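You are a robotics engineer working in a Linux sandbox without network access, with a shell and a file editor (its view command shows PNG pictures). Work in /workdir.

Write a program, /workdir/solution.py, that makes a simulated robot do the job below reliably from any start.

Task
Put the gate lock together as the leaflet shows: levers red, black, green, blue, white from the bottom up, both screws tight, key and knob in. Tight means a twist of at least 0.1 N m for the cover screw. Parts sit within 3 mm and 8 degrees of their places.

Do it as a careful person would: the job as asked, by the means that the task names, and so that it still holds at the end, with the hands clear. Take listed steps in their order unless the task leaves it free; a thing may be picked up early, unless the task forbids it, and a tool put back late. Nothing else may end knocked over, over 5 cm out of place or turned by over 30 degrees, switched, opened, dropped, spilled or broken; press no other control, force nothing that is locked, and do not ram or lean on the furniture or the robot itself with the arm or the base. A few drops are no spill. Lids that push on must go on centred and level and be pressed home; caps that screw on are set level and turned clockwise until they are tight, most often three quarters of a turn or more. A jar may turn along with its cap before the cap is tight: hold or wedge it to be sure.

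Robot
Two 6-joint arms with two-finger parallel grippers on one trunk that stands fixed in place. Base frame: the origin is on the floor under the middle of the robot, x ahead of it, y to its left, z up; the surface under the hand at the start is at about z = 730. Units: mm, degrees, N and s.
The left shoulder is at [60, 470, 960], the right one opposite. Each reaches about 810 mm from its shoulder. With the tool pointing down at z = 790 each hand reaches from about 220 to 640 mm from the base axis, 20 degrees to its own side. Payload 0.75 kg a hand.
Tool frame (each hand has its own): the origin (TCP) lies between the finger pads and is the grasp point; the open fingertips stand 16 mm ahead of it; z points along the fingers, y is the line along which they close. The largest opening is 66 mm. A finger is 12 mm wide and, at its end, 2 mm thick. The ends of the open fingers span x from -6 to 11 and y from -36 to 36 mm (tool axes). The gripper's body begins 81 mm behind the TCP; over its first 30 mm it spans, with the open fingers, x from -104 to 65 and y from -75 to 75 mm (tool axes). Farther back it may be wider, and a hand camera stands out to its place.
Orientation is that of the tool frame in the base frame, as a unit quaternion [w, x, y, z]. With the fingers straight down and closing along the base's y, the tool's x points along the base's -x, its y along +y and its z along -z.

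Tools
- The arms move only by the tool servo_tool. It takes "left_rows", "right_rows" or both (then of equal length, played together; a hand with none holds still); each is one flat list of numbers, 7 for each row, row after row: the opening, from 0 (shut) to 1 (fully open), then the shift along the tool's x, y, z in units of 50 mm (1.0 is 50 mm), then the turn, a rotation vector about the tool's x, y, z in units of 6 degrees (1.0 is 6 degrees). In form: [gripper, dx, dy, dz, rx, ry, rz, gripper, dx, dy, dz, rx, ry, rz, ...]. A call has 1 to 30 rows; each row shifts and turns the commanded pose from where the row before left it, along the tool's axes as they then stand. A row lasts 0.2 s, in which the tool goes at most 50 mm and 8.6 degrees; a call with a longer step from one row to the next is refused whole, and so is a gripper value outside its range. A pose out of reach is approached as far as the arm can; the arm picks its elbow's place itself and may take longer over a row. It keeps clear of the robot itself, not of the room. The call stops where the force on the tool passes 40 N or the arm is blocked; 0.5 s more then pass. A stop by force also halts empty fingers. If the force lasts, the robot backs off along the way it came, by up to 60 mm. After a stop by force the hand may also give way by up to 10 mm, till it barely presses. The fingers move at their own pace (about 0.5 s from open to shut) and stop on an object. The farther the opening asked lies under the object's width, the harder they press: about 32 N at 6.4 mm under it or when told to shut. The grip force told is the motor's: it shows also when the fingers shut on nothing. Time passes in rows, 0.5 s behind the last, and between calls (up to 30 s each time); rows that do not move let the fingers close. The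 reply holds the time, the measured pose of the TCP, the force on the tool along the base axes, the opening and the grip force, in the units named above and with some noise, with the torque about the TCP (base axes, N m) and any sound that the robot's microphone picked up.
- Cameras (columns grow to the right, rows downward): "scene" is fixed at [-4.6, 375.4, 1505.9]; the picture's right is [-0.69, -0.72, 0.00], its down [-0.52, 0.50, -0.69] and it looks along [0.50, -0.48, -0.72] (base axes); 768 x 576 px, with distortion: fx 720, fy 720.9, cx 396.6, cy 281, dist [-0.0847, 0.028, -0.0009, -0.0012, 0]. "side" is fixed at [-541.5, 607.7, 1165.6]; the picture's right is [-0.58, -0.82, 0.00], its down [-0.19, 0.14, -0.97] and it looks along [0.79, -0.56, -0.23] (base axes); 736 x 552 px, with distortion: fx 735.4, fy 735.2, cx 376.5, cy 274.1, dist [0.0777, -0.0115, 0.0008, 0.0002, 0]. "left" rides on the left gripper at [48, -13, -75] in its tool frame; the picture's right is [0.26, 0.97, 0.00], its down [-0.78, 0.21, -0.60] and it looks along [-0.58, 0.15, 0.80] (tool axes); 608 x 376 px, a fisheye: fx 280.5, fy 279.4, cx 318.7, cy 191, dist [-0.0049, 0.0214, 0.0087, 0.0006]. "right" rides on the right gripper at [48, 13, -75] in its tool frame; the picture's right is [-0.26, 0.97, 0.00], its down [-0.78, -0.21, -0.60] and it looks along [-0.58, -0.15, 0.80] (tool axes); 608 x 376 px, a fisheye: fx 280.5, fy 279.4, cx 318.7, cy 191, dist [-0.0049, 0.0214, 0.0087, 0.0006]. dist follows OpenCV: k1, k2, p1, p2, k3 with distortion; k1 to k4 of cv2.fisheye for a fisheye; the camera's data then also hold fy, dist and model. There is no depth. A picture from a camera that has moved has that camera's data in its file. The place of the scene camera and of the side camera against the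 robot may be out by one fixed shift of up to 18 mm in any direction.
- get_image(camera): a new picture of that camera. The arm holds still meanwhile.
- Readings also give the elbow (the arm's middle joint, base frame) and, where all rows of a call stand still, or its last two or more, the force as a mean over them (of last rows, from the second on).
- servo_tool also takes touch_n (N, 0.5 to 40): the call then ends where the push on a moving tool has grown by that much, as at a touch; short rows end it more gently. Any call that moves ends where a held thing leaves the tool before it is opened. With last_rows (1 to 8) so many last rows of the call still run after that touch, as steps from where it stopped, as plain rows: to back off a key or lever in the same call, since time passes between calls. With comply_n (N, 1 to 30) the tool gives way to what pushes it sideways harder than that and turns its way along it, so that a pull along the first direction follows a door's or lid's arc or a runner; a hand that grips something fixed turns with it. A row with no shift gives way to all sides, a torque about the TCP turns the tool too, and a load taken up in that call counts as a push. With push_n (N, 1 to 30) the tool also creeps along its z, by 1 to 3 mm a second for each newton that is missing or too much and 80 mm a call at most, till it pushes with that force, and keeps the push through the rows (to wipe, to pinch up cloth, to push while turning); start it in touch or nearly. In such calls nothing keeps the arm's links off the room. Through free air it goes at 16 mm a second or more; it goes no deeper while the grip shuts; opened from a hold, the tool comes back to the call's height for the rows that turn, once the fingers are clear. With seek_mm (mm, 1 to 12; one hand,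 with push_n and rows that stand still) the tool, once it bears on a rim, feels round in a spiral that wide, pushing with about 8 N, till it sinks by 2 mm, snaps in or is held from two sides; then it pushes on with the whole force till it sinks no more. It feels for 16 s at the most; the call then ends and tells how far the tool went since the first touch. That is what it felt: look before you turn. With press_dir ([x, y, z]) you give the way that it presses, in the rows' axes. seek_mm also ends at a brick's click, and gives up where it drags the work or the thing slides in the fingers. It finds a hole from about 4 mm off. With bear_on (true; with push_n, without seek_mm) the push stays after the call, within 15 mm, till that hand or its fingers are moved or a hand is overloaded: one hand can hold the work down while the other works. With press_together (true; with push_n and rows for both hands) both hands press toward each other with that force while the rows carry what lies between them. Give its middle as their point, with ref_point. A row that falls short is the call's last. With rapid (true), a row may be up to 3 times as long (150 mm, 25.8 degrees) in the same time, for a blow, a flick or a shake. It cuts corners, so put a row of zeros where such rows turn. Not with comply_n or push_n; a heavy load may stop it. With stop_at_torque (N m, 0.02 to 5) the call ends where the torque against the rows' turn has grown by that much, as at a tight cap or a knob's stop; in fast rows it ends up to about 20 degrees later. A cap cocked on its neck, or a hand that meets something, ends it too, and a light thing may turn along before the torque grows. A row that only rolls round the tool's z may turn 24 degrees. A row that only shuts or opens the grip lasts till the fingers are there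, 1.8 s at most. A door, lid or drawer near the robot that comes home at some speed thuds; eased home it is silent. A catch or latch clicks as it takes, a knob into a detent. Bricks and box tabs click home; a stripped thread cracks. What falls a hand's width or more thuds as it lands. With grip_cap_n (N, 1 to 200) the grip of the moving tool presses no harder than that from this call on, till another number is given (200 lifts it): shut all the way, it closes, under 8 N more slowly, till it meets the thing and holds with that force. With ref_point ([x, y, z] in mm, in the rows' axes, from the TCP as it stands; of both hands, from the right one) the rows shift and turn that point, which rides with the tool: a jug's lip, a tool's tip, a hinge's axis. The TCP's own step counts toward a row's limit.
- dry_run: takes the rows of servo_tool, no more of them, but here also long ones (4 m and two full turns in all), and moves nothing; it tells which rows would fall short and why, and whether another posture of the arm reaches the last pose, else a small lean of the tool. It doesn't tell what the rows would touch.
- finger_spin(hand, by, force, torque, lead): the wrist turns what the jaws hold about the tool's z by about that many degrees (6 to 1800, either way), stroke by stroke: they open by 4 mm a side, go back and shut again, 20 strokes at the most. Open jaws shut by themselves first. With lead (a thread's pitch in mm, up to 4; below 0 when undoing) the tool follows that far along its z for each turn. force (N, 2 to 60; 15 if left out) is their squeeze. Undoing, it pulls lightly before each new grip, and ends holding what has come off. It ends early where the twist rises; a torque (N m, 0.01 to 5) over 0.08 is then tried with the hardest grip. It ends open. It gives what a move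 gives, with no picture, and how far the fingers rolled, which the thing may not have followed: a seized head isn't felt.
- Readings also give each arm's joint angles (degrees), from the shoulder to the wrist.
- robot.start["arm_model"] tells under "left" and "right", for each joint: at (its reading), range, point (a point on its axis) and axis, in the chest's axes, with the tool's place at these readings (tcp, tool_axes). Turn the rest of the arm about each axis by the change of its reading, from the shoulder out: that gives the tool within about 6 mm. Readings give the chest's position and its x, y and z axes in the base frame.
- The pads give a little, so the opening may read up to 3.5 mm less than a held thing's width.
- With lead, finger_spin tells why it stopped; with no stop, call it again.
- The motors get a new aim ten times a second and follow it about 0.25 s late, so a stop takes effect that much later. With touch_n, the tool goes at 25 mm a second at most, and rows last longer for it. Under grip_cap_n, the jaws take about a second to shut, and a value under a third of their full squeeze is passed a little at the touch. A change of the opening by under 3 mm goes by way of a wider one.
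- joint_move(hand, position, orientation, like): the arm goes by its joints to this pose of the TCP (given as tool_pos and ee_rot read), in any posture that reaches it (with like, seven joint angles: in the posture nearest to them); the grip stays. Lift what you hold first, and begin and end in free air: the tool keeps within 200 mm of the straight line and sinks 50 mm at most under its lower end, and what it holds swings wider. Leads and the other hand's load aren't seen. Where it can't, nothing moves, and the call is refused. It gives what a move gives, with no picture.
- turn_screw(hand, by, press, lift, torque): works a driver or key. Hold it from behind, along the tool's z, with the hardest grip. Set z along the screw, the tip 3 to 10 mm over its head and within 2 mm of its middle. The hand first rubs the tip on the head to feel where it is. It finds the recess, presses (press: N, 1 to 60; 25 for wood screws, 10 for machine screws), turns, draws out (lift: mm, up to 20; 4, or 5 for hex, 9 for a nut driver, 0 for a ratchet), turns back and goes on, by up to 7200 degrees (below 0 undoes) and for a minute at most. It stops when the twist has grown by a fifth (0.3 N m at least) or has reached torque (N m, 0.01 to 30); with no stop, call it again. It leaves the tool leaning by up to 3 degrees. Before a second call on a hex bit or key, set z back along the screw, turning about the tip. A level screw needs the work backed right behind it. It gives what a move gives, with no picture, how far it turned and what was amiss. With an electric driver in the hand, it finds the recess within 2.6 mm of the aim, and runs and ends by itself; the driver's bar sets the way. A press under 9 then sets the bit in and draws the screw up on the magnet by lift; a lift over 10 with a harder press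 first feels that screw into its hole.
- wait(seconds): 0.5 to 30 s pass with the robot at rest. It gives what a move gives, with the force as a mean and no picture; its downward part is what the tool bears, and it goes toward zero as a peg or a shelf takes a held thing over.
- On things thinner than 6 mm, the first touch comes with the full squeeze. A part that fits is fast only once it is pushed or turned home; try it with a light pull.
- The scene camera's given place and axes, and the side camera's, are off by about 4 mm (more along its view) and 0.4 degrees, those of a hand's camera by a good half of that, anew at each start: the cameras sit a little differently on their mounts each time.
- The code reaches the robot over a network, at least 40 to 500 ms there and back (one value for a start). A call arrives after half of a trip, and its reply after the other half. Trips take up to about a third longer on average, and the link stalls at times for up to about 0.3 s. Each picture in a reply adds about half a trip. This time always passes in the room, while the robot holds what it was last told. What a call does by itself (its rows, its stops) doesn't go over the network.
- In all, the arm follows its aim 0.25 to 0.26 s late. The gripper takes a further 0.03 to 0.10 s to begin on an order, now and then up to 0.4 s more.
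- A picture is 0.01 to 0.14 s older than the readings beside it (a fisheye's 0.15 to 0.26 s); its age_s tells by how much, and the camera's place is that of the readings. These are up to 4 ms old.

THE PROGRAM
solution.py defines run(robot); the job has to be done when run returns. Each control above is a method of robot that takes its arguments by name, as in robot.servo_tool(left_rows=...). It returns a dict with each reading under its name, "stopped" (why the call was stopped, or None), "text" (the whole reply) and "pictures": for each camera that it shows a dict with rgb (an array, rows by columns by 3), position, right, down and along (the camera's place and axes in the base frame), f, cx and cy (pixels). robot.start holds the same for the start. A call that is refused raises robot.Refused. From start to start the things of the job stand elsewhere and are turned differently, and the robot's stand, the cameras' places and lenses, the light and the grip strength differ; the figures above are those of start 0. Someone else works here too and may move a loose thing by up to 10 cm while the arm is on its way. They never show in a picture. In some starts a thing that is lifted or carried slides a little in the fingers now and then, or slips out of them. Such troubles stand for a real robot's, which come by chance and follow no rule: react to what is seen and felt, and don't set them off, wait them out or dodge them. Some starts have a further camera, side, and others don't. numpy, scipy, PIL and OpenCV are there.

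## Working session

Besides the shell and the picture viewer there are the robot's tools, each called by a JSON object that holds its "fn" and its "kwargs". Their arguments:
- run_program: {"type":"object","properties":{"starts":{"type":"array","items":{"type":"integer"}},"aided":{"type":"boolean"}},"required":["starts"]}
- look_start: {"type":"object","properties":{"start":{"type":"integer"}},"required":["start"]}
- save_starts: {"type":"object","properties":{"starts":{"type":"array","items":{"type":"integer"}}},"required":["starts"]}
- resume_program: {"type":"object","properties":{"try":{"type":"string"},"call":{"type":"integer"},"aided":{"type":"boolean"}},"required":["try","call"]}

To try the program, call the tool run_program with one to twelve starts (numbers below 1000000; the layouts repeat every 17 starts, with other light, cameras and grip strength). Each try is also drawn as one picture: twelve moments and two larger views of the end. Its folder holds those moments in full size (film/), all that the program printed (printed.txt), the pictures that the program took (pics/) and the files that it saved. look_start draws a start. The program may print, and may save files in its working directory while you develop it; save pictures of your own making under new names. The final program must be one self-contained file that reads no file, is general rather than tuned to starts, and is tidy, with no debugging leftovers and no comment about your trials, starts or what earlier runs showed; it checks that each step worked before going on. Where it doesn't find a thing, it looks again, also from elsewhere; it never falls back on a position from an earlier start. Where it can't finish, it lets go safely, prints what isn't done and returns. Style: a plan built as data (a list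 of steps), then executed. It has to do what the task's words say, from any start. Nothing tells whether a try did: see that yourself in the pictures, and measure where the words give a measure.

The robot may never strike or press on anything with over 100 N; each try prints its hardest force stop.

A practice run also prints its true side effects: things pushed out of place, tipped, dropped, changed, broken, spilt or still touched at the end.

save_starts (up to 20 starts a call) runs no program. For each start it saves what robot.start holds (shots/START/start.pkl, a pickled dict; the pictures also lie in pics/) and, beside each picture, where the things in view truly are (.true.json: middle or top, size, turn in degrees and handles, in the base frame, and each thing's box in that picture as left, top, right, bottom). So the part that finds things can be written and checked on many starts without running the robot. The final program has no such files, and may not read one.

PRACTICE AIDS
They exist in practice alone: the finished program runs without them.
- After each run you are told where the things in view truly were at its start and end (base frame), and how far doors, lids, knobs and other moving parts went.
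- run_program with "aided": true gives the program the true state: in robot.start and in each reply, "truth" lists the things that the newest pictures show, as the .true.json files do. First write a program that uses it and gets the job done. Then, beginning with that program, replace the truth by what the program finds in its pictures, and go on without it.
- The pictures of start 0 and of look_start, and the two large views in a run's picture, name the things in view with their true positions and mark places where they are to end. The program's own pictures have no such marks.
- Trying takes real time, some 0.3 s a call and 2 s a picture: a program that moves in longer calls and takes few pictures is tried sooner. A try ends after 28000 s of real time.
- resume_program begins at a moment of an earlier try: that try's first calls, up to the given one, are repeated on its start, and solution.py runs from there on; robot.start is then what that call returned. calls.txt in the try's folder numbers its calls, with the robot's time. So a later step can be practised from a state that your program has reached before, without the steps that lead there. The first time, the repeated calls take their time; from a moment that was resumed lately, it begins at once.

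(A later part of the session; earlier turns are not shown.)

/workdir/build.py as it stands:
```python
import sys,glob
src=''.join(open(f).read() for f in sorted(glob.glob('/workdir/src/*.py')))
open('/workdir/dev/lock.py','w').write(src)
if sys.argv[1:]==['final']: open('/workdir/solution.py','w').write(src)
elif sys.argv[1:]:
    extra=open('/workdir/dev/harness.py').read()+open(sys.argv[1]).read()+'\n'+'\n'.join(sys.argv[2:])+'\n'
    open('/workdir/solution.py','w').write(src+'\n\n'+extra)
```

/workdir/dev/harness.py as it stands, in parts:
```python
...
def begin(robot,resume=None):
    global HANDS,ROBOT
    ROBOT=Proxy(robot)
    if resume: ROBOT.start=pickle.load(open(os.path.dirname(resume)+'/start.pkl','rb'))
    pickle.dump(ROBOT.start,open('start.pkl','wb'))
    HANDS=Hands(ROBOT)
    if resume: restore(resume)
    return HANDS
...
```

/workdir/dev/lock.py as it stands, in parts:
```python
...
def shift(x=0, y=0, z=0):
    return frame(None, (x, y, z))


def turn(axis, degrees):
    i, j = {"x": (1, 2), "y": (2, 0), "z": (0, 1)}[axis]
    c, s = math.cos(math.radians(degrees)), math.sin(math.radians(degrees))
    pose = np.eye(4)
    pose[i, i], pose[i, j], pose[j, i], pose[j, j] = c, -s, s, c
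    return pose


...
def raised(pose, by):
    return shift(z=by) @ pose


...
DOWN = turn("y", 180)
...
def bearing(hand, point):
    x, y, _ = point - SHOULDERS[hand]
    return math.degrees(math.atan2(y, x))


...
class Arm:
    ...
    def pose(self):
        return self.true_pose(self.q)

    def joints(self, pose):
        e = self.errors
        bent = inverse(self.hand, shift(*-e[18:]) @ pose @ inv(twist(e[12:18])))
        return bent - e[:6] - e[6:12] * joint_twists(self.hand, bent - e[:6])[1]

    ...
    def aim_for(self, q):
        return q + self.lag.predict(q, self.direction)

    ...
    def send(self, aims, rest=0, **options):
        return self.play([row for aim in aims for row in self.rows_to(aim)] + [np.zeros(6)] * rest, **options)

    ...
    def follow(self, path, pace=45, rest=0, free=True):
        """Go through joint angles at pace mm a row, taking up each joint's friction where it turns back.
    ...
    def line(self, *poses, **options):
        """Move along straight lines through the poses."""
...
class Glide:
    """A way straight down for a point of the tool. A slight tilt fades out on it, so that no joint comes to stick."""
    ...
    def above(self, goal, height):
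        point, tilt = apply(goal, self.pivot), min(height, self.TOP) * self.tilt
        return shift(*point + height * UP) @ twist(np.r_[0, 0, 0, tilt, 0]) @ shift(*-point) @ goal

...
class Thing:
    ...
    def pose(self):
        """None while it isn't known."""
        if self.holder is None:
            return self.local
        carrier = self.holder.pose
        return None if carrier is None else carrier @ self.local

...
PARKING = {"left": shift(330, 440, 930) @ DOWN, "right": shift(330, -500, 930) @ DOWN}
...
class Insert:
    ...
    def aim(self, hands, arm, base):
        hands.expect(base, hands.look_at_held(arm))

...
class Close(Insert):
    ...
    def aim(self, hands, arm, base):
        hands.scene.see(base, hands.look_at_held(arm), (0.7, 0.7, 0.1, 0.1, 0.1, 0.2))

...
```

View /workdir/m1.png

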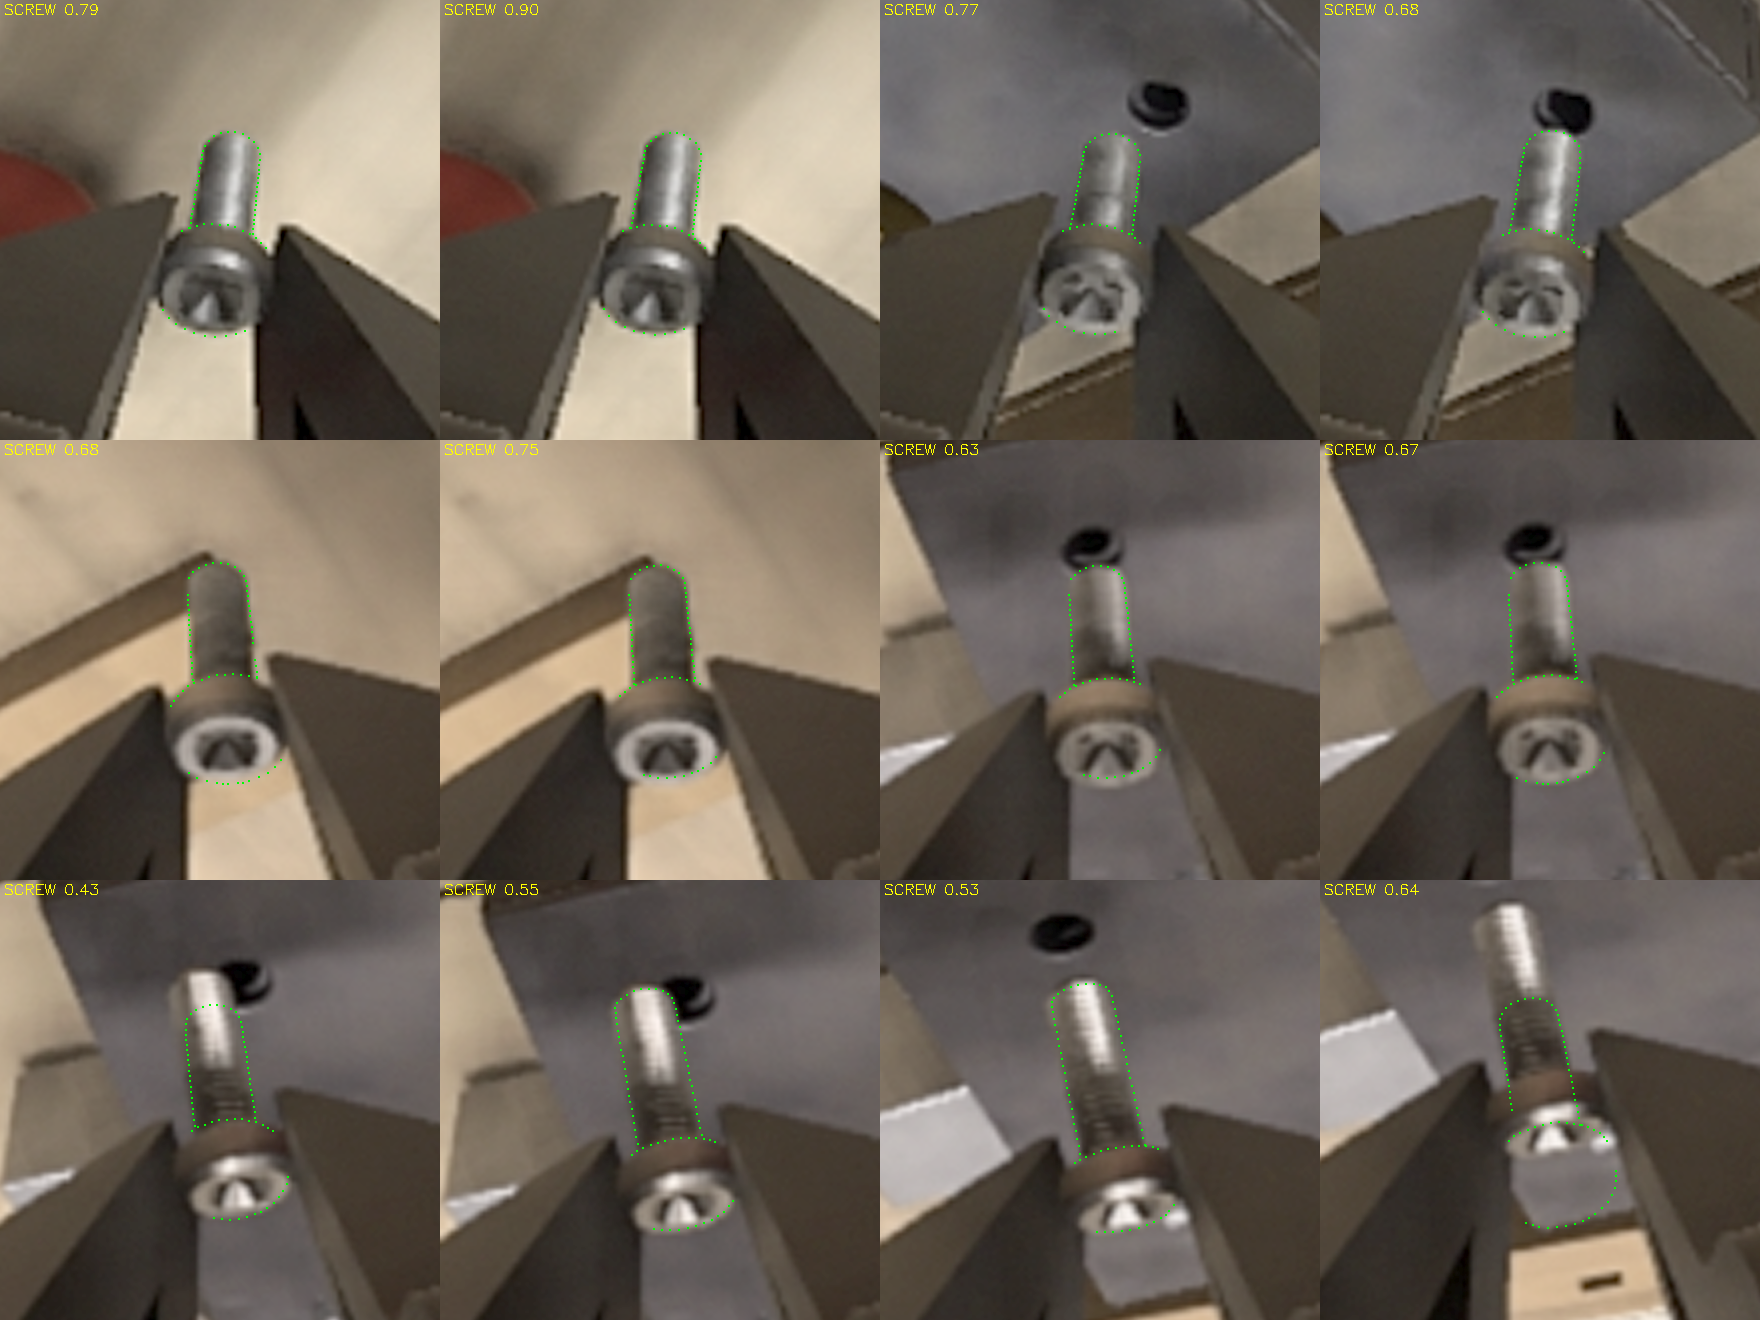

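```bash
cd /workdir/dev; for f in x1 x2 x3 x4 x5 x6 x7 x8 x9; do echo "== $f"; head -c 700 $f.py; echo; done; cat x0.py; head -c 1500 sim2.py
```

```text
== x1
import pickle
def run(robot):
    np.set_printoptions(precision=2,suppress=True,linewidth=200)
    A={h:Arm(robot,h) for h in SHOULDERS}
    rng=np.random.default_rng(1); log=[]
    def rep(a,goal,tag):
        e=a.pose[:3,3]-goal[:3,3]; r=untwist(inv(goal)@a.pose)[3:]
        print(tag,e,r,'dq',a.q-a.joints(goal),'dir',a.direction,round(a.reply['time'],1),a.reply['stopped'] or '')
        log.append((tag,a.hand,a.q.copy(),a.aim.copy(),a.direction.copy(),a.joints(goal),a.force))
    for h,spots in (('right',[(450,-120,-90),(400,-400,0),(420,-60,90)]),('left',[(420,100,-90),(350,0,0)])):
        a=A[h]
        for x,y,yaw in spots:
            G=shift(x,y,850)@turn('z',yaw)@DOWN
            a
== x2
import pickle
VIEWS={'left':[(400,100,0,15),(450,160,30,15),(550,220,30,0),(350,330,0,15)],
       'right':[(300,-20,0,15),(500,-200,0,15),(500,-260,60,15),(500,-440,60,15),(300,-560,90,15)]}
def run(robot):
    np.set_printoptions(precision=2,suppress=True,linewidth=200)
    A={h:Arm(robot,h) for h in SHOULDERS}
    log=[]
    def snap(a):
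        r=robot.get_image(camera=a.hand); d=r['pictures'][a.hand]
        log.append(dict(hand=a.hand,data=d,width=a.width,truth=r.get('truth')))
    a=A['right']; a.follow([a.joints(shift(380,-330,960)@DOWN)])
    for h in ('left','right'):
        a=A[h]
        for x,y,yaw,lean in VIEWS[h]:
            a.follow([a.joints(shift(x,y,960)@turn('z',yaw)@tu
== x3
RESUME=None; FIRST=0; LAST=10
VIEWS={'left':[(400,100,0,15),(450,160,30,15),(550,220,30,0),(350,330,0,15)],
       'right':[(300,-20,0,15),(500,-200,0,15),(500,-260,60,15),(500,-440,60,15),(300,-560,90,15)]}
def aided_survey(H):
    sc=H.scene; P=[Picture(a,H.robot.start['pictures'][h]) for h,a in H.arms.items()]
    a=H.arms['right']; a.follow([a.joints(shift(380,-330,960)@DOWN)])
    for h,a in H.arms.items():
        for x,y,yaw,lean in VIEWS[h]:
            a.follow([a.joints(shift(x,y,960)@turn('z',yaw)@turn('y',lean)@DOWN)],rest=1); P.append(a.look())
        seat_camera(a,[p for p in P if p.arm is a])
    for p in P: p.update()
    TP=truth_poses(H.robot.truth); cal=sc.calibration
   
== x4
def err(a,G):
    e=a.pose[:3,3]-G[:3,3]; o=unit((G[:3,3]-SHOULDERS[a.hand])*(1,1,0)); return np.array([e@o,e@np.cross(UP,o),e[2]])
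def main(robot):
    H=begin(robot); rng=np.random.default_rng(3); ALL=[]
    H.arms['right'].follow([H.arms['right'].joints(PARKING['right'])])
    for h,spots in (('left',[(400,-40,-90,25),(380,200,-90,0),(420,0,-90,10),(500,200,-90,10),(400,-20,-90,20),(300,200,0,0)]),('right',[(420,-110,90,0),(450,-330,0,10),(440,-60,-90,0),(350,-450,0,0),(440,-150,-90,0),(560,-300,0,10)])):
        a=H.arms[h]
        for x,y,yaw,lean in spots:
            G=shift(x,y,835)@turn('z',yaw)@turn('y',-lean)@DOWN
            STATE['tag']='arrive'; H.check(a.follow([a.joints(raise
== x5
def main(robot):
    H=begin(robot,RESUME); STATE['log']=True
    t=H.scene.things['cover']; a=H.arms['right']
    for az,lean in ((240,-25),(180,0),(255,-25),(300,0)):
        g=grasps((-18,32,4.5),32,(az,),(lean,),floor=3.2)[0]; dbg('AZ',az,lean,joint_twists('right',a.joints(t.pose@g.pose),t.payload(inv(g.pose)))[1][1])
        P=t.pose.copy(); H.pick(t,Move(a,g,P,P,0)); H.robot.wait(seconds=3); H.look_at_held(a); dbg('tilt',untwist(inv(P)@t.pose),a.force)
        H.approach(a,P@inv(t.local),(20,10)); H.lower(a,P@inv(t.local)); H.let_go(a,32,level(t.pose,P[2,3]))

== x6
def txt(r): return [l for l in r['text'].split('\n') if not l.startswith(('left_','right_','chest','left j','right j'))]
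def main(robot):
    global SEEN
    SEEN=0.3
    H=begin(robot,RESUME); STATE['log']=True
    sc=H.scene; th=sc.things['first screw']; st=PLAN[10]; base=sc.things['cover']
    st.seat=shift(-68,43,-15)
    st.entry=17.6
    move=H.planner.next_move(th,base.pose@shift(-68,43,-3))
    H.pick(th,move); arm=move.arm
    checkpoint(20); print('ck20',STATE['calls'])
    seat=inv(base.pose)@move.goal@shift(z=-12)
    seated=lambda: base.pose@seat@inv(th.local)
    H.travel(arm,raised(seated(),st.entry+24))
    sc.see(base,H.look_at_held(arm))
    H.approach(arm,seated(),(st.entr
== x7
def tr(H,*names): dbg([ (x['name'],x['centre'],x.get('foot_top_z'),x['yaw']) for x in H.robot.last if any(n in x['name'] for n in names) and x['centre'][2]>745])
LAST7=1; LEAN=6; HAND_='left'; N=12
def main(robot):
    global SEEN
    SEEN=0.3
    H=begin(robot,RESUME); STATE['log']=True
    sc=H.scene; th=sc.things['first screw']; base=sc.things['cover']; arm=H.arms[HAND_]
    head=apply(base.pose,(-68,43,2.6+7.3))
    out=math.degrees(math.atan2(*(head-SHOULDERS[arm.hand])[1::-1]))
    def tool(h,roll=0): return shift(*apply(base.pose,(-68,43,h)))@turn('z',out)@turn('y',-LEAN)@DOWN@shift(z=-16)@turn('z',roll)
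    def off(): return apply(inv(tool(2.6)@shift(z=16)),apply(arm.pose,(0,0,16)))

== x8
LEAN=5; HAND_='left'
def main(robot):
    H=begin(robot,RESUME); STATE['log']=True
    sc=H.scene; base=sc.things['cover']; arm=H.arms[HAND_]
    def T(): return [(x['centre'],x['yaw']) for x in H.robot.last if x['name'] in('cover screw','lock case') and x['centre'][2]>745]
    H.lift(arm,30); arm.roll(-arm.q[5]); sc.see(base,arm.look())
    head=apply(base.pose,(-68,43,2.6+7.3))
    out=math.degrees(math.atan2(*(head-SHOULDERS[arm.hand])[1::-1]))
    def tool(h,roll=0,yaw=0,x=0): return shift(*apply(base.pose,(-68,43,h)))@turn('z',out+yaw)@turn('y',-LEAN)@DOWN@shift(-x,0,-16)@turn('z',roll)
    def off(x=0): return apply(inv(tool(2.6)@shift(z=16)),apply(arm.pose,(x,0,16)))
    arm.roll(-150
== x9
def main(robot):
    global SEEN
    SEEN=0.2
    H=begin(robot,RESUME); STATE['log']=True
    sc=H.scene; base=sc.things['cover']
    dbg([x for x in H.robot.truth.values() if 'key' in x['name'] or 'knob' in x['name']])
    key=sc.things['key']; knob=sc.things['knob']
    m=H.planner.next_move(knob,base.pose@PLAN[13].seat); arm=m.arm
    out=math.degrees(math.atan2(*(knob.pose[:3,3]-SHOULDERS[arm.hand])[1::-1]))
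    for yaw,lean in ((0,25),(-40,25),(40,30),(0,45)):
        H.travel(arm,shift(*apply(knob.pose,(0,0,85)))@turn('z',out+yaw)@turn('y',-lean)@DOWN@inv(FINGERTIP)); sc.measure(knob,arm.look(),(2,2,1,1,1,20))
    m=H.planner.next_move(key,base.pose@PLAN[12].seat); arm=m.arm
    H.pic

from sim import *
import lock
def mk(h,n):
    def st(a,S,G,r):
        a.follow([a.joints(raised(G,80)),a.joints(raised(G,n*h))],rest=1); E=[err(a,S,raised(G,n*h))]
        S.tick(S.last,1.5); a.q=S.q.copy()
        for j in range(n-1,-1,-1):
            a.line(raised(G,h*j)); E.append(err(a,S,raised(G,h*j)))
        a.line(raised(G,60))
        return np.array(E).T
    return st
if __name__=='__main__':
  for still,stuck,h in ((1,.05,5),(1,.05,3),(1,.1,5),(2,.05,5),(.3,.05,5)):
    lock.STILL=np.array([0.04, 0.03, 0.06, 0.06, 0.03, 0.1])*still; lock.STUCK=stuck
    o=trial(mk(h,5),20); print(still,stuck,h,'rms\n',np.sqrt((o**2).mean(0)))
```

```bash
cd /workdir; cat > dev/x14.py <<'E'
def main(robot):
    H=begin(robot); OUT=[]
    H.arms['right'].follow([H.arms['right'].joints(PARKING['right'])])
    a=H.arms['left']
    for x,y,lean,yaw in ((440,10,14,0),(380,150,5,70)):
        P=np.array([x,y,860.]); G=shift(*P)@turn('z',bearing('left',P))@turn('y',-lean)@DOWN@turn('z',yaw)
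        a.follow([a.joints(raised(G,60))],rest=1); gl=Glide(a,G)
        for h in (22,15,10,5,0): a.line(gl.above(G,h))
        a.direction=np.array([0,1,0,0,0,0]); base=a.aim_for(a.q); a.send([base],rest=1); q0=a.q.copy(); p0=a.pose
        def rec(tag):
            d=(a.pose[:3,3]-p0[:3,3])@turn('z',bearing('left',P))[:3,:3]
            print(tag,'aim',(a.aim-base).round(2),'dq',(a.q-q0).round(2),'d',d.round(1),a.force.round(1)); OUT.append((tag,a.aim.copy(),a.q.copy()))
        cur=base.copy()
        for sgn,n in ((1,7),(-1,12),(1,10)):
            for k in range(n):
                cur=cur+sgn*np.array([0,0,0,.1,.12,0]); a.send([cur]); rec('w')
        for k in range(10):
            cur=cur+np.array([0,.12,0,0,0,0]); a.send([cur]); rec('j2')
    pickle.dump(OUT,open('out.pkl','wb'))
E
python3 build.py dev/x14.py
```

```text
(no output)
```

{"fn": "run_program", "kwargs": {"starts": [1], "aided": true}}

```text
start 1: the program ran to its end; ended at 88 s after 93 calls; force stops 0; side effects: none; picture: runs/044_start1/film.png
truly, at the start (base frame, mm): lock case middle [408.0, -64.0, 748.0], turned -86.0 degrees; dead bolt middle [362.0, -250.0, 742.0], turned 89.0 degrees; brass ward ring middle [570.0, 152.0, 734.0], turned 164.0 degrees; red-marked lock lever middle [447.0, 190.0, 746.0], turned -90.0 degrees; black-marked lock lever middle [293.0, 190.0, 746.0], turned -90.0 degrees; green-marked lock lever middle [500.0, 190.0, 746.0], turned -90.0 degrees; blue-marked lock lever middle [345.0, 190.0, 746.0], turned -90.0 degrees; white-marked lock lever middle [394.0, 190.0, 746.0], turned -90.0 degrees; bevelled latch middle [275.0, -320.0, 742.0], turned 64.0 degrees; brass follower middle [427.0, 281.0, 743.0], turned 91.0 degrees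; lock cover plate middle [516.0, -306.0, 751.0], turned -88.0 degrees; gate key middle [527.0, -33.0, 779.0], turned -92.0 degrees; brass door knob middle [556.0, -80.0, 767.0], turned 178.0 degrees; cover screw middle [269.0, 35.0, 742.0], turned -116.0 degrees; cover screw middle [254.0, 125.0, 742.0], turned -74.0 degrees; cross screwdriver middle [250.0, -108.0, 745.0], turned -95.0 degrees
truly, at the end (base frame, mm): lock case middle [408.0, -64.0, 748.0], turned -86.0 degrees; dead bolt middle [362.0, -250.0, 742.0], turned 89.0 degrees; brass ward ring middle [570.0, 152.0, 734.0], turned 164.0 degrees; red-marked lock lever middle [447.0, 190.0, 746.0], turned -90.0 degrees; black-marked lock lever middle [293.0, 190.0, 746.0], turned -90.0 degrees; green-marked lock lever middle [500.0, 190.0, 746.0], turned -90.0 degrees; blue-marked lock lever middle [345.0, 190.0, 746.0], turned -90.0 degrees; white-marked lock lever middle [394.0, 190.0, 746.0], turned -90.0 degrees; bevelled latch middle [275.0, -320.0, 742.0], turned 64.0 degrees; brass follower middle [427.0, 281.0, 743.0], turned 91.0 degrees; lock cover plate middle [516.0, -306.0, 751.0], turned -88.0 degrees; gate key middle [527.0, -33.0, 779.0], turned -92.0 degrees; brass door knob middle [556.0, -80.0, 767.0], turned 178.0 degrees; cover screw middle [269.0, 35.0, 742.0], turned -116.0 degrees; cover screw middle [254.0, 125.0, 742.0], turned -74.0 degrees; lever rest middle [395.0, 190.0, 737.0], turned -90.0 degrees
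 [-0.02  0.39 -0.3  -0.11 -0.4   0.  ] d [ 2.5 -0.4 -1.5] [-0.8 -0.2  0. ]
w aim [ 0.   0.   0.  -0.5 -0.6  0. ] dq [ 0.01  0.45 -0.28 -0.3  -1.   -0.1 ] d [ 4.4 -0.7 -1.9] [ 0.5 -0.8  1.6]
w aim [ 0.    0.    0.   -0.4  -0.48  0.  ] dq [ 0.01  0.4  -0.06 -0.3  -1.18  0.  ] d [ 3.8 -0.8 -2.5] [ 1.9 -0.5 -0.3]
w aim [ 0.    0.    0.   -0.3  -0.36  0.  ] dq [ 0.01  0.42 -0.09 -0.3  -0.7   0.  ] d [ 2.3 -0.7 -2.7] [-0.8  0.3 -1. ]
w aim [ 0.    0.    0.   -0.2  -0.24  0.  ] dq [ 0.01  0.42 -0.09 -0.3  -0.7   0.  ] d [ 2.3 -0.7 -2.7] [-0.7  1.1  0. ]
w aim [ 0.    0.    0.   -0.1  -0.12  0.  ] dq [ 0.01  0.42 -0.09 -0.3  -0.7   0.  ] d [ 2.3 -0.7 -2.7] [ 0.6 -0.8 -0.4]
w aim [ 0.  0.  0. -0.  0.  0.] dq [ 0.02  0.42 -0.08 -0.29 -0.7   0.  ] d [ 2.2 -0.6 -2.7] [ 0.5 -1.1 -0.7]
w aim [0.   0.   0.   0.1  0.12 0.  ] dq [ 0.02  0.4  -0.07 -0.29 -0.28  0.  ] d [ 0.7 -0.7 -2.7] [0.  0.  0.3]
w aim [0.   0.   0.   0.2  0.24 0.  ] dq [ 0.02  0.41 -0.07 -0.29 -0.29  0.  ] d [ 0.7 -0.7 -2.8] [0.7 0.2 0.5]
w aim [0.   0.   0.   0.3  0.36 0.  ] dq [-0.    0.41 -0.07  0.4  -0.29  0.  ] d [ 0.7  1.1 -2.8] [ 0.6 -0.3  0.7]
w aim [0.   0.   0.   0.4  0.48 0.  ] dq [-0.01  0.43 -0.07  0.4   0.21  0.  ] d [-1.1  1.1 -3.1] [-1.3 -0.9 -0.6]
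w aim [0.  0.  0.  0.5 0.6 0. ] dq [-0.01  0.44 -0.09  0.4   0.23  0.  ] d [-1.   1.1 -3.1] [ 0.   0.7 -0.1]
j2 aim [0.   0.12 0.   0.5  0.6  0.  ] dq [-0.01  0.44 -0.09  0.4   0.23  0.  ] d [-1.   1.1 -3.1] [ 0.6 -0.2 -0.2]
j2 aim [0.   0.24 0.   0.5  0.6  0.  ] dq [-0.01  0.44 -0.09  0.4   0.23  0.  ] d [-1.   1.1 -3.1] [0.8 0.1 0.7]
j2 aim [0.   0.36 0.   0.5  0.6  0.  ] dq [ 0.03  0.48 -0.08  0.41  0.42  0.  ] d [-1.8  1.4 -3.5] [-2.1  2.1  1. ]
j2 aim [0.   0.48 0.   0.5  0.6  0.  ] dq [-0.    0.56 -0.09  0.4   0.43  0.  ] d [-2.   1.1 -4.1] [-0.8  0.9  0.3]
j2 aim [0.  0.6 0.  0.5 0.6 0. ] dq [ 0.02  0.7  -0.11  0.41  0.29  0.  ] d [-1.6  1.3 -5.1] [-1.1  0.5  1.6]
j2 aim [0.   0.72 0.   0.5  0.6  0.  ] dq [ 0.02  0.72 -0.11  0.41  0.29  0.  ] d [-1.6  1.3 -5.2] [-1.   0.2  0.8]
j2 aim [0.   0.84 0.   0.5  0.6  0.  ] dq [-0.02  0.94 -0.12  0.49  0.27  0.  ] d [-1.9  1.2 -6.9] [-1.   1.8  0.2]
j2 aim [0.   0.96 0.   0.5  0.6  0.  ] dq [-0.02  1.13 -0.12  0.49  0.27  0.  ] d [-2.3  1.3 -8.4] [-1.1  1.5  2. ]
j2 aim [0.   1.08 0.   0.5  0.6  0.  ] dq [-0.    1.16 -0.14  0.46  0.29  0.  ] d [-2.3  1.3 -8.5] [-1.1  1.1  1.2]
j2 aim [0.  1.2 0.  0.5 0.6 0. ] dq [ 0.04  1.35 -0.11  0.48  0.21  0.  ] d [ -2.6   1.6 -10.2] [-0.9  1.1  0.6]
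cpu 1
```

```bash
cd /workdir; head -62 runs/044_start1/printed.txt | sed -e 's/  */ /g; s/\[ /[/g; s/ \]/]/g' | cut -c1-130; cat dev/sim.py
```

```text
w aim [0. 0. 0. 0.1 0.12 0.] dq [-0. 0.01 0.05 -0. -0.25 0.] d [0.6 -0. -0.2] [1.7 -1.1 0.7]
w aim [0. 0. 0. 0.2 0.24 0.] dq [0.01 0.1 0.01 0. 0.12 0.] d [-0.6 0.1 -1.2] [-2.3 2.6 1.]
w aim [0. 0. 0. 0.3 0.36 0.] dq [0.01 0.11 0.01 0. 0.12 0.] d [-0.6 0.1 -1.3] [-1. -0.2 1.1]
w aim [0. 0. 0. 0.4 0.48 0.] dq [0.01 0.11 0.03 0. 0.13 0.] d [-0.8 0.1 -1.4] [-0.5 0.9 -0.2]
w aim [0. 0. 0. 0.5 0.6 0.] dq [0.01 0.12 0.03 0. 0.13 0.] d [-0.8 0.1 -1.5] [-0.4 2. 0.1]
w aim [0. 0. 0. 0.6 0.72 0.] dq [0. 0.15 0.01 0.2 0.14 0.] d [-0.8 0.6 -1.7] [-0.2 0.8 0.6]
w aim [0. 0. 0. 0.7 0.84 0.] dq [0. 0.38 -0.44 0.8 1.17 -0.2] d [-2.6 2.5 -2.3] [-1.6 2.2 0.6]
w aim [0. 0. 0. 0.6 0.72 0.] dq [0. 0.39 -0.47 0.8 0.75 -0.2] d [-1.1 2.5 -1.9] [0.9 -1.4 0.9]
w aim [0. 0. 0. 0.5 0.6 0.] dq [-0. 0.4 -0.46 0.8 0.75 -0.2] d [-1.1 2.5 -2.1] [0.6 -0.9 1.3]
w aim [0. 0. 0. 0.4 0.48 0.] dq [-0. 0.42 -0.46 0.8 0.74 -0.2] d [-1.1 2.5 -2.3] [-0.3 0.7 0.4]
w aim [0. 0. 0. 0.3 0.36 0.] dq [-0. 0.41 -0.42 0.8 0.68 -0.2] d [-1.1 2.5 -2.4] [0.4 -0.1 0.4]
w aim [0. 0. 0. 0.2 0.24 0.] dq [-0. 0.45 0.3 0.3 -0.17 0.] d [-1.6 0.9 -6.3] [2. -1.5 0.2]
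w aim [0. 0. 0. 0.1 0.12 0.] dq [-0.01 0.42 0.34 0.3 -0.16 0.] d [-1.8 0.8 -6.3] [-2.4 1.7 -0.8]
w aim [0. 0. 0. 0. 0. 0.] dq [-0.01 0.45 0.28 0.3 -0.14 0.] d [-1.7 0.8 -6.2] [-2. 3.2 -0.7]
w aim [0. 0. 0. -0.1 -0.12 0.] dq [-0.01 0.46 0.23 0.3 -0.05 0.] d [-1.7 0.8 -6.1] [-2.3 2.7 -0.1]
w aim [0. 0. 0. -0.2 -0.24 0.] dq [-0.02 0.46 -0.05 -0.21 -0.03 0.1] d [-0.5 -0.9 -4.5] [-2.5 3.4 -1.1]
w aim [0. 0. 0. -0.3 -0.36 0.] dq [0. 0.48 -0.11 -0.3 0.01 0.1] d [-0.4 -0.9 -4.4] [-2.6 2.1 0.2]
w aim [0. 0. 0. -0.4 -0.48 0.] dq [-0. 0.49 -0.12 -0.3 -0. 0.1] d [-0.3 -0.9 -4.4] [-1.6 2.1 0.]
w aim [0. 0. 0. -0.5 -0.6 0.] dq [-0.05 0.47 0.01 -0.21 -0.67 0.] d [1.3 -1.1 -4.4] [1.3 -1.9 0.1]
w aim [0. 0. 0. -0.4 -0.48 0.] dq [-0.01 0.48 0.14 -0.2 -0.75 0.] d [1. -0.7 -5.2] [2. -2.7 0.]
w aim [0. 0. 0. -0.3 -0.36 0.] dq [-0.04 0.47 0.48 -0.21 -1.01 0.] d [0.3 -1. -6.9] [1.7 -2.6 0.1]
w aim [0. 0. 0. -0.2 -0.24 0.] dq [-0.04 0.45 0.54 -0.21 -1.03 0.] d [0.2 -1. -7.] [1.7 -1.4 -0.1]
w aim [0. 0. 0. -0.1 -0.12 0.] dq [-0.02 0.45 0.19 -0.11 -0.08 0.] d [-1.4 -0.6 -5.7] [-1.3 1.7 -0.9]
w aim [0. 0. 0. 0. 0. 0.] dq [-0.01 0.47 0.13 -0.1 -0.04 0.] d [-1.3 -0.5 -5.6] [-1. 1.8 -0.6]
w aim [0. 0. 0. 0.1 0.12 0.] dq [-0.01 0.47 0.13 -0.1 -0.04 0.] d [-1.3 -0.5 -5.6] [2.2 -2. 0.6]
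w aim [0. 0. 0. 0.2 0.24 0.] dq [-0.01 0.47 0.19 0.1 -0.09 0.] d [-1.4 0.2 -5.9] [1.5 -1.7 -0.4]
w aim [0. 0. 0. 0.3 0.36 0.] dq [-0.02 0.47 0.19 0.19 -0.09 0.] d [-1.4 0.4 -5.9] [0.2 -0.9 -0.6]
w aim [0. 0. 0. 0.4 0.48 0.] dq [-0.04 0.47 0.44 0.29 -0.04 0.] d [-2.8 0.5 -7.4] [1.3 -1.1 0.1]
w aim [0. 0. 0. 0.5 0.6 0.] dq [-0.02 0.45 0.42 0.49 0.05 0.] d [-3. 1.3 -7.2] [0.3 -0.3 -0.1]
j2 aim [0. 0.12 0. 0.5 0.6 0.] dq [-0.02 0.44 0.46 0.49 -0.01 0.] d [-3. 1.3 -7.3] [1.2 -2.4 0.]
j2 aim [0. 0.24 0. 0.5 0.6 0.] dq [-0.03 0.39 0.48 0.39 0.39 0.] d [-4.3 0.9 -7.2] [-2.2 3.7 -0.3]
j2 aim [0. 0.36 0. 0.5 0.6 0.] dq [-0.02 0.42 0.44 0.39 0.38 0.] d [-4.1 1. -7.2] [-1.2 1.6 0.5]
j2 aim [0. 0.48 0. 0.5 0.6 0.] dq [-0.01 0.44 0.44 0.4 0.07 0.] d [-3.1 1.1 -7.2] [1.1 -1.1 1.1]
j2 aim [0. 0.6 0. 0.5 0.6 0.] dq [-0.01 0.46 0.44 0.6 0.06 -0.1] d [-3.1 1.8 -7.4] [-0.2 1.4 0.2]
j2 aim [0. 0.72 0. 0.5 0.6 0.] dq [-0.01 0.48 0.44 0.6 0.05 -0.1] d [-3.1 1.8 -7.6] [-1.2 0.5 0.9]
j2 aim [0. 0.84 0. 0.5 0.6 0.] dq [-0.01 0.79 0.45 0.4 0.36 0.] d [-4.8 1.1 -11.1] [-2.3 3.5 -0.2]
j2 aim [0. 0.96 0. 0.5 0.6 0.] dq [-0.02 0.8 0.44 0.4 0.35 0.] d [-4.7 1. -11.1] [-1.1 1.2 -0.1]
j2 aim [0. 1.08 0. 0.5 0.6 0.] dq [-0.01 0.84 0.42 0.6 0.35 0.] d [-4.7 1.7 -11.4] [-0.3 0.4 1.3]
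j2 aim [0. 1.2 0. 0.5 0.6 0.] dq [-0.01 0.84 0.46 0.6 0.29 0.] d [-4.7 1.7 -11.6] [-0.1 0. 0.6]
w aim [0. 0. 0. 0.1 0.12 0.] dq [0.01 0. -0.01 0. -0.01 0.] d [0.1 0.1 0.] [-0.9 1. 0.5]
w aim [0. 0. 0. 0.2 0.24 0.] dq [0.01 0.01 -0.02 0. -0.02 0.] d [0.2 0.1 0.] [-0.9 1.3 0.7]
w aim [0. 0. 0. 0.3 0.36 0.] dq [0.01 0.02 -0. 0. -0.11 0.] d [0.3 0.1 -0.1] [0.1 -0.4 1.3]
w aim [0. 0. 0. 0.4 0.48 0.] dq [0.02 0.04 -0.01 0.01 -0.08 0.] d [0.3 0.1 -0.2] [0.3 0.3 0.]
w aim [0. 0. 0. 0.5 0.6 0.] dq [0.01 0.05 -0.02 0.6 0.31 0.] d [-1.1 1.8 -0.4] [-1.3 2. -0.3]
w aim [0. 0. 0. 0.6 0.72 0.] dq [0.01 0.06 -0.03 0.6 0.29 0.] d [-0.9 1.8 -0.4] [-1.9 2.5 -0.1]
w aim [0. 0. 0. 0.7 0.84 0.] dq [0.01 0.06 -0.02 0.6 0.51 0.] d [-1.8 1.8 -0.5] [-2. 1.4 0.4]
w aim [0. 0. 0. 0.6 0.72 0.] dq [0.01 0.08 -0.06 0.6 0.54 0.] d [-1.7 1.8 -0.5] [-1.3 1.8 -0.1]
w aim [0. 0. 0. 0.5 0.6 0.] dq [0.01 0.19 -0.27 0.6 0.82 0.] d [-1.5 1.8 -0.4] [-2.6 2.6 0.3]
w aim [0. 0. 0. 0.4 0.48 0.] dq [0.04 0.2 -0.26 0.41 0.83 0.1] d [-1.6 1.5 -0.5] [-1.3 2.2 1.]
w aim [0. 0. 0. 0.3 0.36 0.] dq [-0.01 0.38 -0.31 0.3 0.3 0.2] d [0.2 0.8 -1.6] [-1.3 0.6 1.]
w aim [0. 0. 0. 0.2 0.24 0.] dq [-0.02 0.38 -0.3 0.29 0.11 0.2] d [0.8 0.6 -1.6] [-0.2 1.2 0.]
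w aim [0. 0. 0. 0.1 0.12 0.] dq [-0.02 0.38 -0.3 0.29 0.11 0.2] d [0.8 0.6 -1.6] [-0.4 0.6 1.]
w aim [0. 0. 0. 0. 0. 0.] dq [-0.02 0.38 -0.3 0.29 0.11 0.2] d [0.8 0.6 -1.6] [-1.2 1.3 0.5]
w aim [0. 0. 0. -0.1 -0.12 0.] dq [-0.01 0.43 -0.31 0.2 -0.42 -0.1] d [2.6 0.5 -1.8] [1.1 -1.2 0.6]
w aim [0. 0. 0. -0.2 -0.24 0.] dq [-0.02 0.43 -0.3 0.19 -0.41 -0.1] d [2.5 0.4 -1.8] [0.1 -0.3 -0.8]
w aim [0. 0. 0. -0.3 -0.36 0.] dq [-0.01 0.4 -0.3 -0.1 -0.4 0.] d [2.5 -0.4 -1.6] [-0.8 1.1 -0.1]
w aim [0. 0. 0. -0.4 -0.48 0.] dq [-0.02 0.39 -0.3 -0.11 -0.4 0.] d [2.5 -0.4 -1.5] [-0.8 -0.2 0.]
w aim [0. 0. 0. -0.5 -0.6 0.] dq [0.01 0.45 -0.28 -0.3 -1. -0.1] d [4.4 -0.7 -1.9] [0.5 -0.8 1.6]
w aim [0. 0. 0. -0.4 -0.48 0.] dq [0.01 0.4 -0.06 -0.3 -1.18 0.] d [3.8 -0.8 -2.5] [1.9 -0.5 -0.3]
w aim [0. 0. 0. -0.3 -0.36 0.] dq [0.01 0.42 -0.09 -0.3 -0.7 0.] d [2.3 -0.7 -2.7] [-0.8 0.3 -1.]
w aim [0. 0. 0. -0.2 -0.24 0.] dq [0.01 0.42 -0.09 -0.3 -0.7 0.] d [2.3 -0.7 -2.7] [-0.7 1.1 0.]
w aim [0. 0. 0. -0.1 -0.12 0.] dq [0.01 0.42 -0.09 -0.3 -0.7 0.] d [2.3 -0.7 -2.7] [0.6 -0.8 -0.4]
from util import *
class Sim:
    def __init__(s,seed,hand):
        s.r=np.random.default_rng(seed); s.h=hand; r=s.r
        k=np.exp(r.normal(size=6)*.15); s.f0=Lag.FRICTION*k; s.f1=Lag.LOADED_FRICTION*k; s.sag=Lag.SAG*np.exp(r.normal(size=6)*.12)
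        s.side=r.normal(size=6)*np.array([0,.05,.05,.05,.06,.02]); s.ph=r.normal(size=6)*2
        s.C=shift(380,200*np.sign(SHOULDERS[hand][1]),1000)@DOWN; s.q=inverse(hand,s.C); s.n=np.eye(4); s.t=0; s.calls=0
        s.tick(s.C,8); s.start=s.reply(); 
        cam=forward(hand,s.q); s.start['pictures']={hand:dict(right=cam[:3,0],down=cam[:3,1],along=cam[:3,2],position=cam[:3,3])}
    def tick(s,P,dt):
        a=inverse(s.h,P); ld=joint_twists(s.h,s.q)[1]; f=s.f0+s.f1*np.abs(ld); c=a+s.sag*ld+s.side*np.sin(np.radians(s.q[5])+s.ph)
        s.q=np.clip(s.q,c-f,c+f); s.q=c+(s.q-c)*np.exp(-dt/16); s.t+=dt
    def reply(s):
        return {s.h+'_joint angles':np.round(np.insert(s.q*JOINT_SIGNS[s.h],2,0),1),s.h+'_tool_pos':np.round(forward(s.h,s.q)[:3,3]+s.r.normal(size=3)*.05,1),s.h+'_width':66,s.h+'_force':[0,0,0],'stopped':None}
    def servo_tool(s,**k):
        rows=np.array(k[s.h+'_rows']).reshape(-1,7); s.calls+=1
        assert np.linalg.norm(rows[:,1:4],axis=1).max()<=1 and np.linalg.norm(rows[:,4:],axis=1).max()*6<=8.6
        if np.abs(rows[:,1:]).max()>1e-3: s.n=twist(np.r_[s.r.normal(size=3)*.45,s.r.normal(size=3)*.09*(np.abs(rows[:,4:]).max()>1e-4)])
        s.tick(s.C@s.n if False else s.last if hasattr(s,'last') else s.C,.3)
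        for row in rows:
            s.C=s.C@twist(np.r_[row[1:4]*50,row[4:]*6]+(np.abs(row[1:]).max()>0)*s.r.normal(size=6)*np.repeat([np.hypot(.27,.55*np.linalg.norm(row[1:4])),.04],3)); s.tick(s.C@s.n,.2)
        s.last=s.C@s.n; s.tick(s.last,.3); return s.reply()
def trial(strategy,n=30,m=6):
    out=[]
    for seed in range(n):
        h=('left','right')[seed%2]; S=Sim(seed,h); a=Arm(S,h); r=np.random.default_rng(seed+100)
        for k in range(m):
            while True:
                G=shift(r.uniform(350,500),r.uniform(-200,0),r.uniform(775,800))@turn('z',r.choice([-90,90,0,40]))@turn('y',-r.choice([0,10,28,35]))@DOWN
                if joint_margin(h,G)>4 and joint_margin(h,raised(G,60))>2: break
            a.follow([a.joints(shift(r.uniform(300,500),np.sign(SHOULDERS[h][1])*r.uniform(150,400),850)@DOWN)])
            out.append(strategy(a,S,G,r))
    return np.array(out)
def err(a,S,G): 
    e=forward(a.hand,S.q)[:3,3]-G[:3,3]; o=unit((G[:3,3]-SHOULDERS[a.hand])*(1,1,0)); return np.array([e@o,e@np.cross(UP,o),e[2]])
def mk(n,lead,fb,vis=0.8,stepdown=6):
    def st(a,S,G,r):
        G0=shift(*r.normal(size=3)*vis)@G; s=a.stride(G); c0=S.calls
        a.follow([a.joints(raised(G0,80)),a.joints(shift(*(n+lead)*s)@G0),a.joints(shift(*n*s)@G0)],rest=1); e0=err(a,S,shift(*n*s)@G0)
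        S.tick(S.last,1.5); a.q=S.q.copy()
        off=a.offset_to(G)+n*s
        if np.linalg.norm(off[:2])>1.5 or abs(off[2])>3:
            a.line(shift(*(n+lead)*s)@G,shift(*n*s)@G,pace=20)
        e1=err(a,S,shift(*n*s)@G)
        for k in range(n-1,-1,-1): a.glide(a.offset_to(G)+k*s)
        e2=err(a,S,G); E=[]
        for k in range(5):
            a.glide(a.offset_to(G)*(fb,fb,0)-stepdown*UP); E.append(err(a,S,G))
        c=S.calls-c0; P=a.pose; U=[]
        a.line(raised(P,6),pace=10); U=err(a,S,raised(P,6)); a.line(raised(P,40),pace=20)
        return np.r_[e0,e1,e2,E[0][:2],E[4][:2],U,c]
    return st
if __name__=='__main__':
  for args in ((2,2,0),(2,2,.6),(3,2,.6),(3,2,1)):
    o=trial(mk(*args)); print(args,'rms',np.sqrt((o**2).mean(0)),'\n     p95',np.percentile(abs(o),95,axis=0))
```

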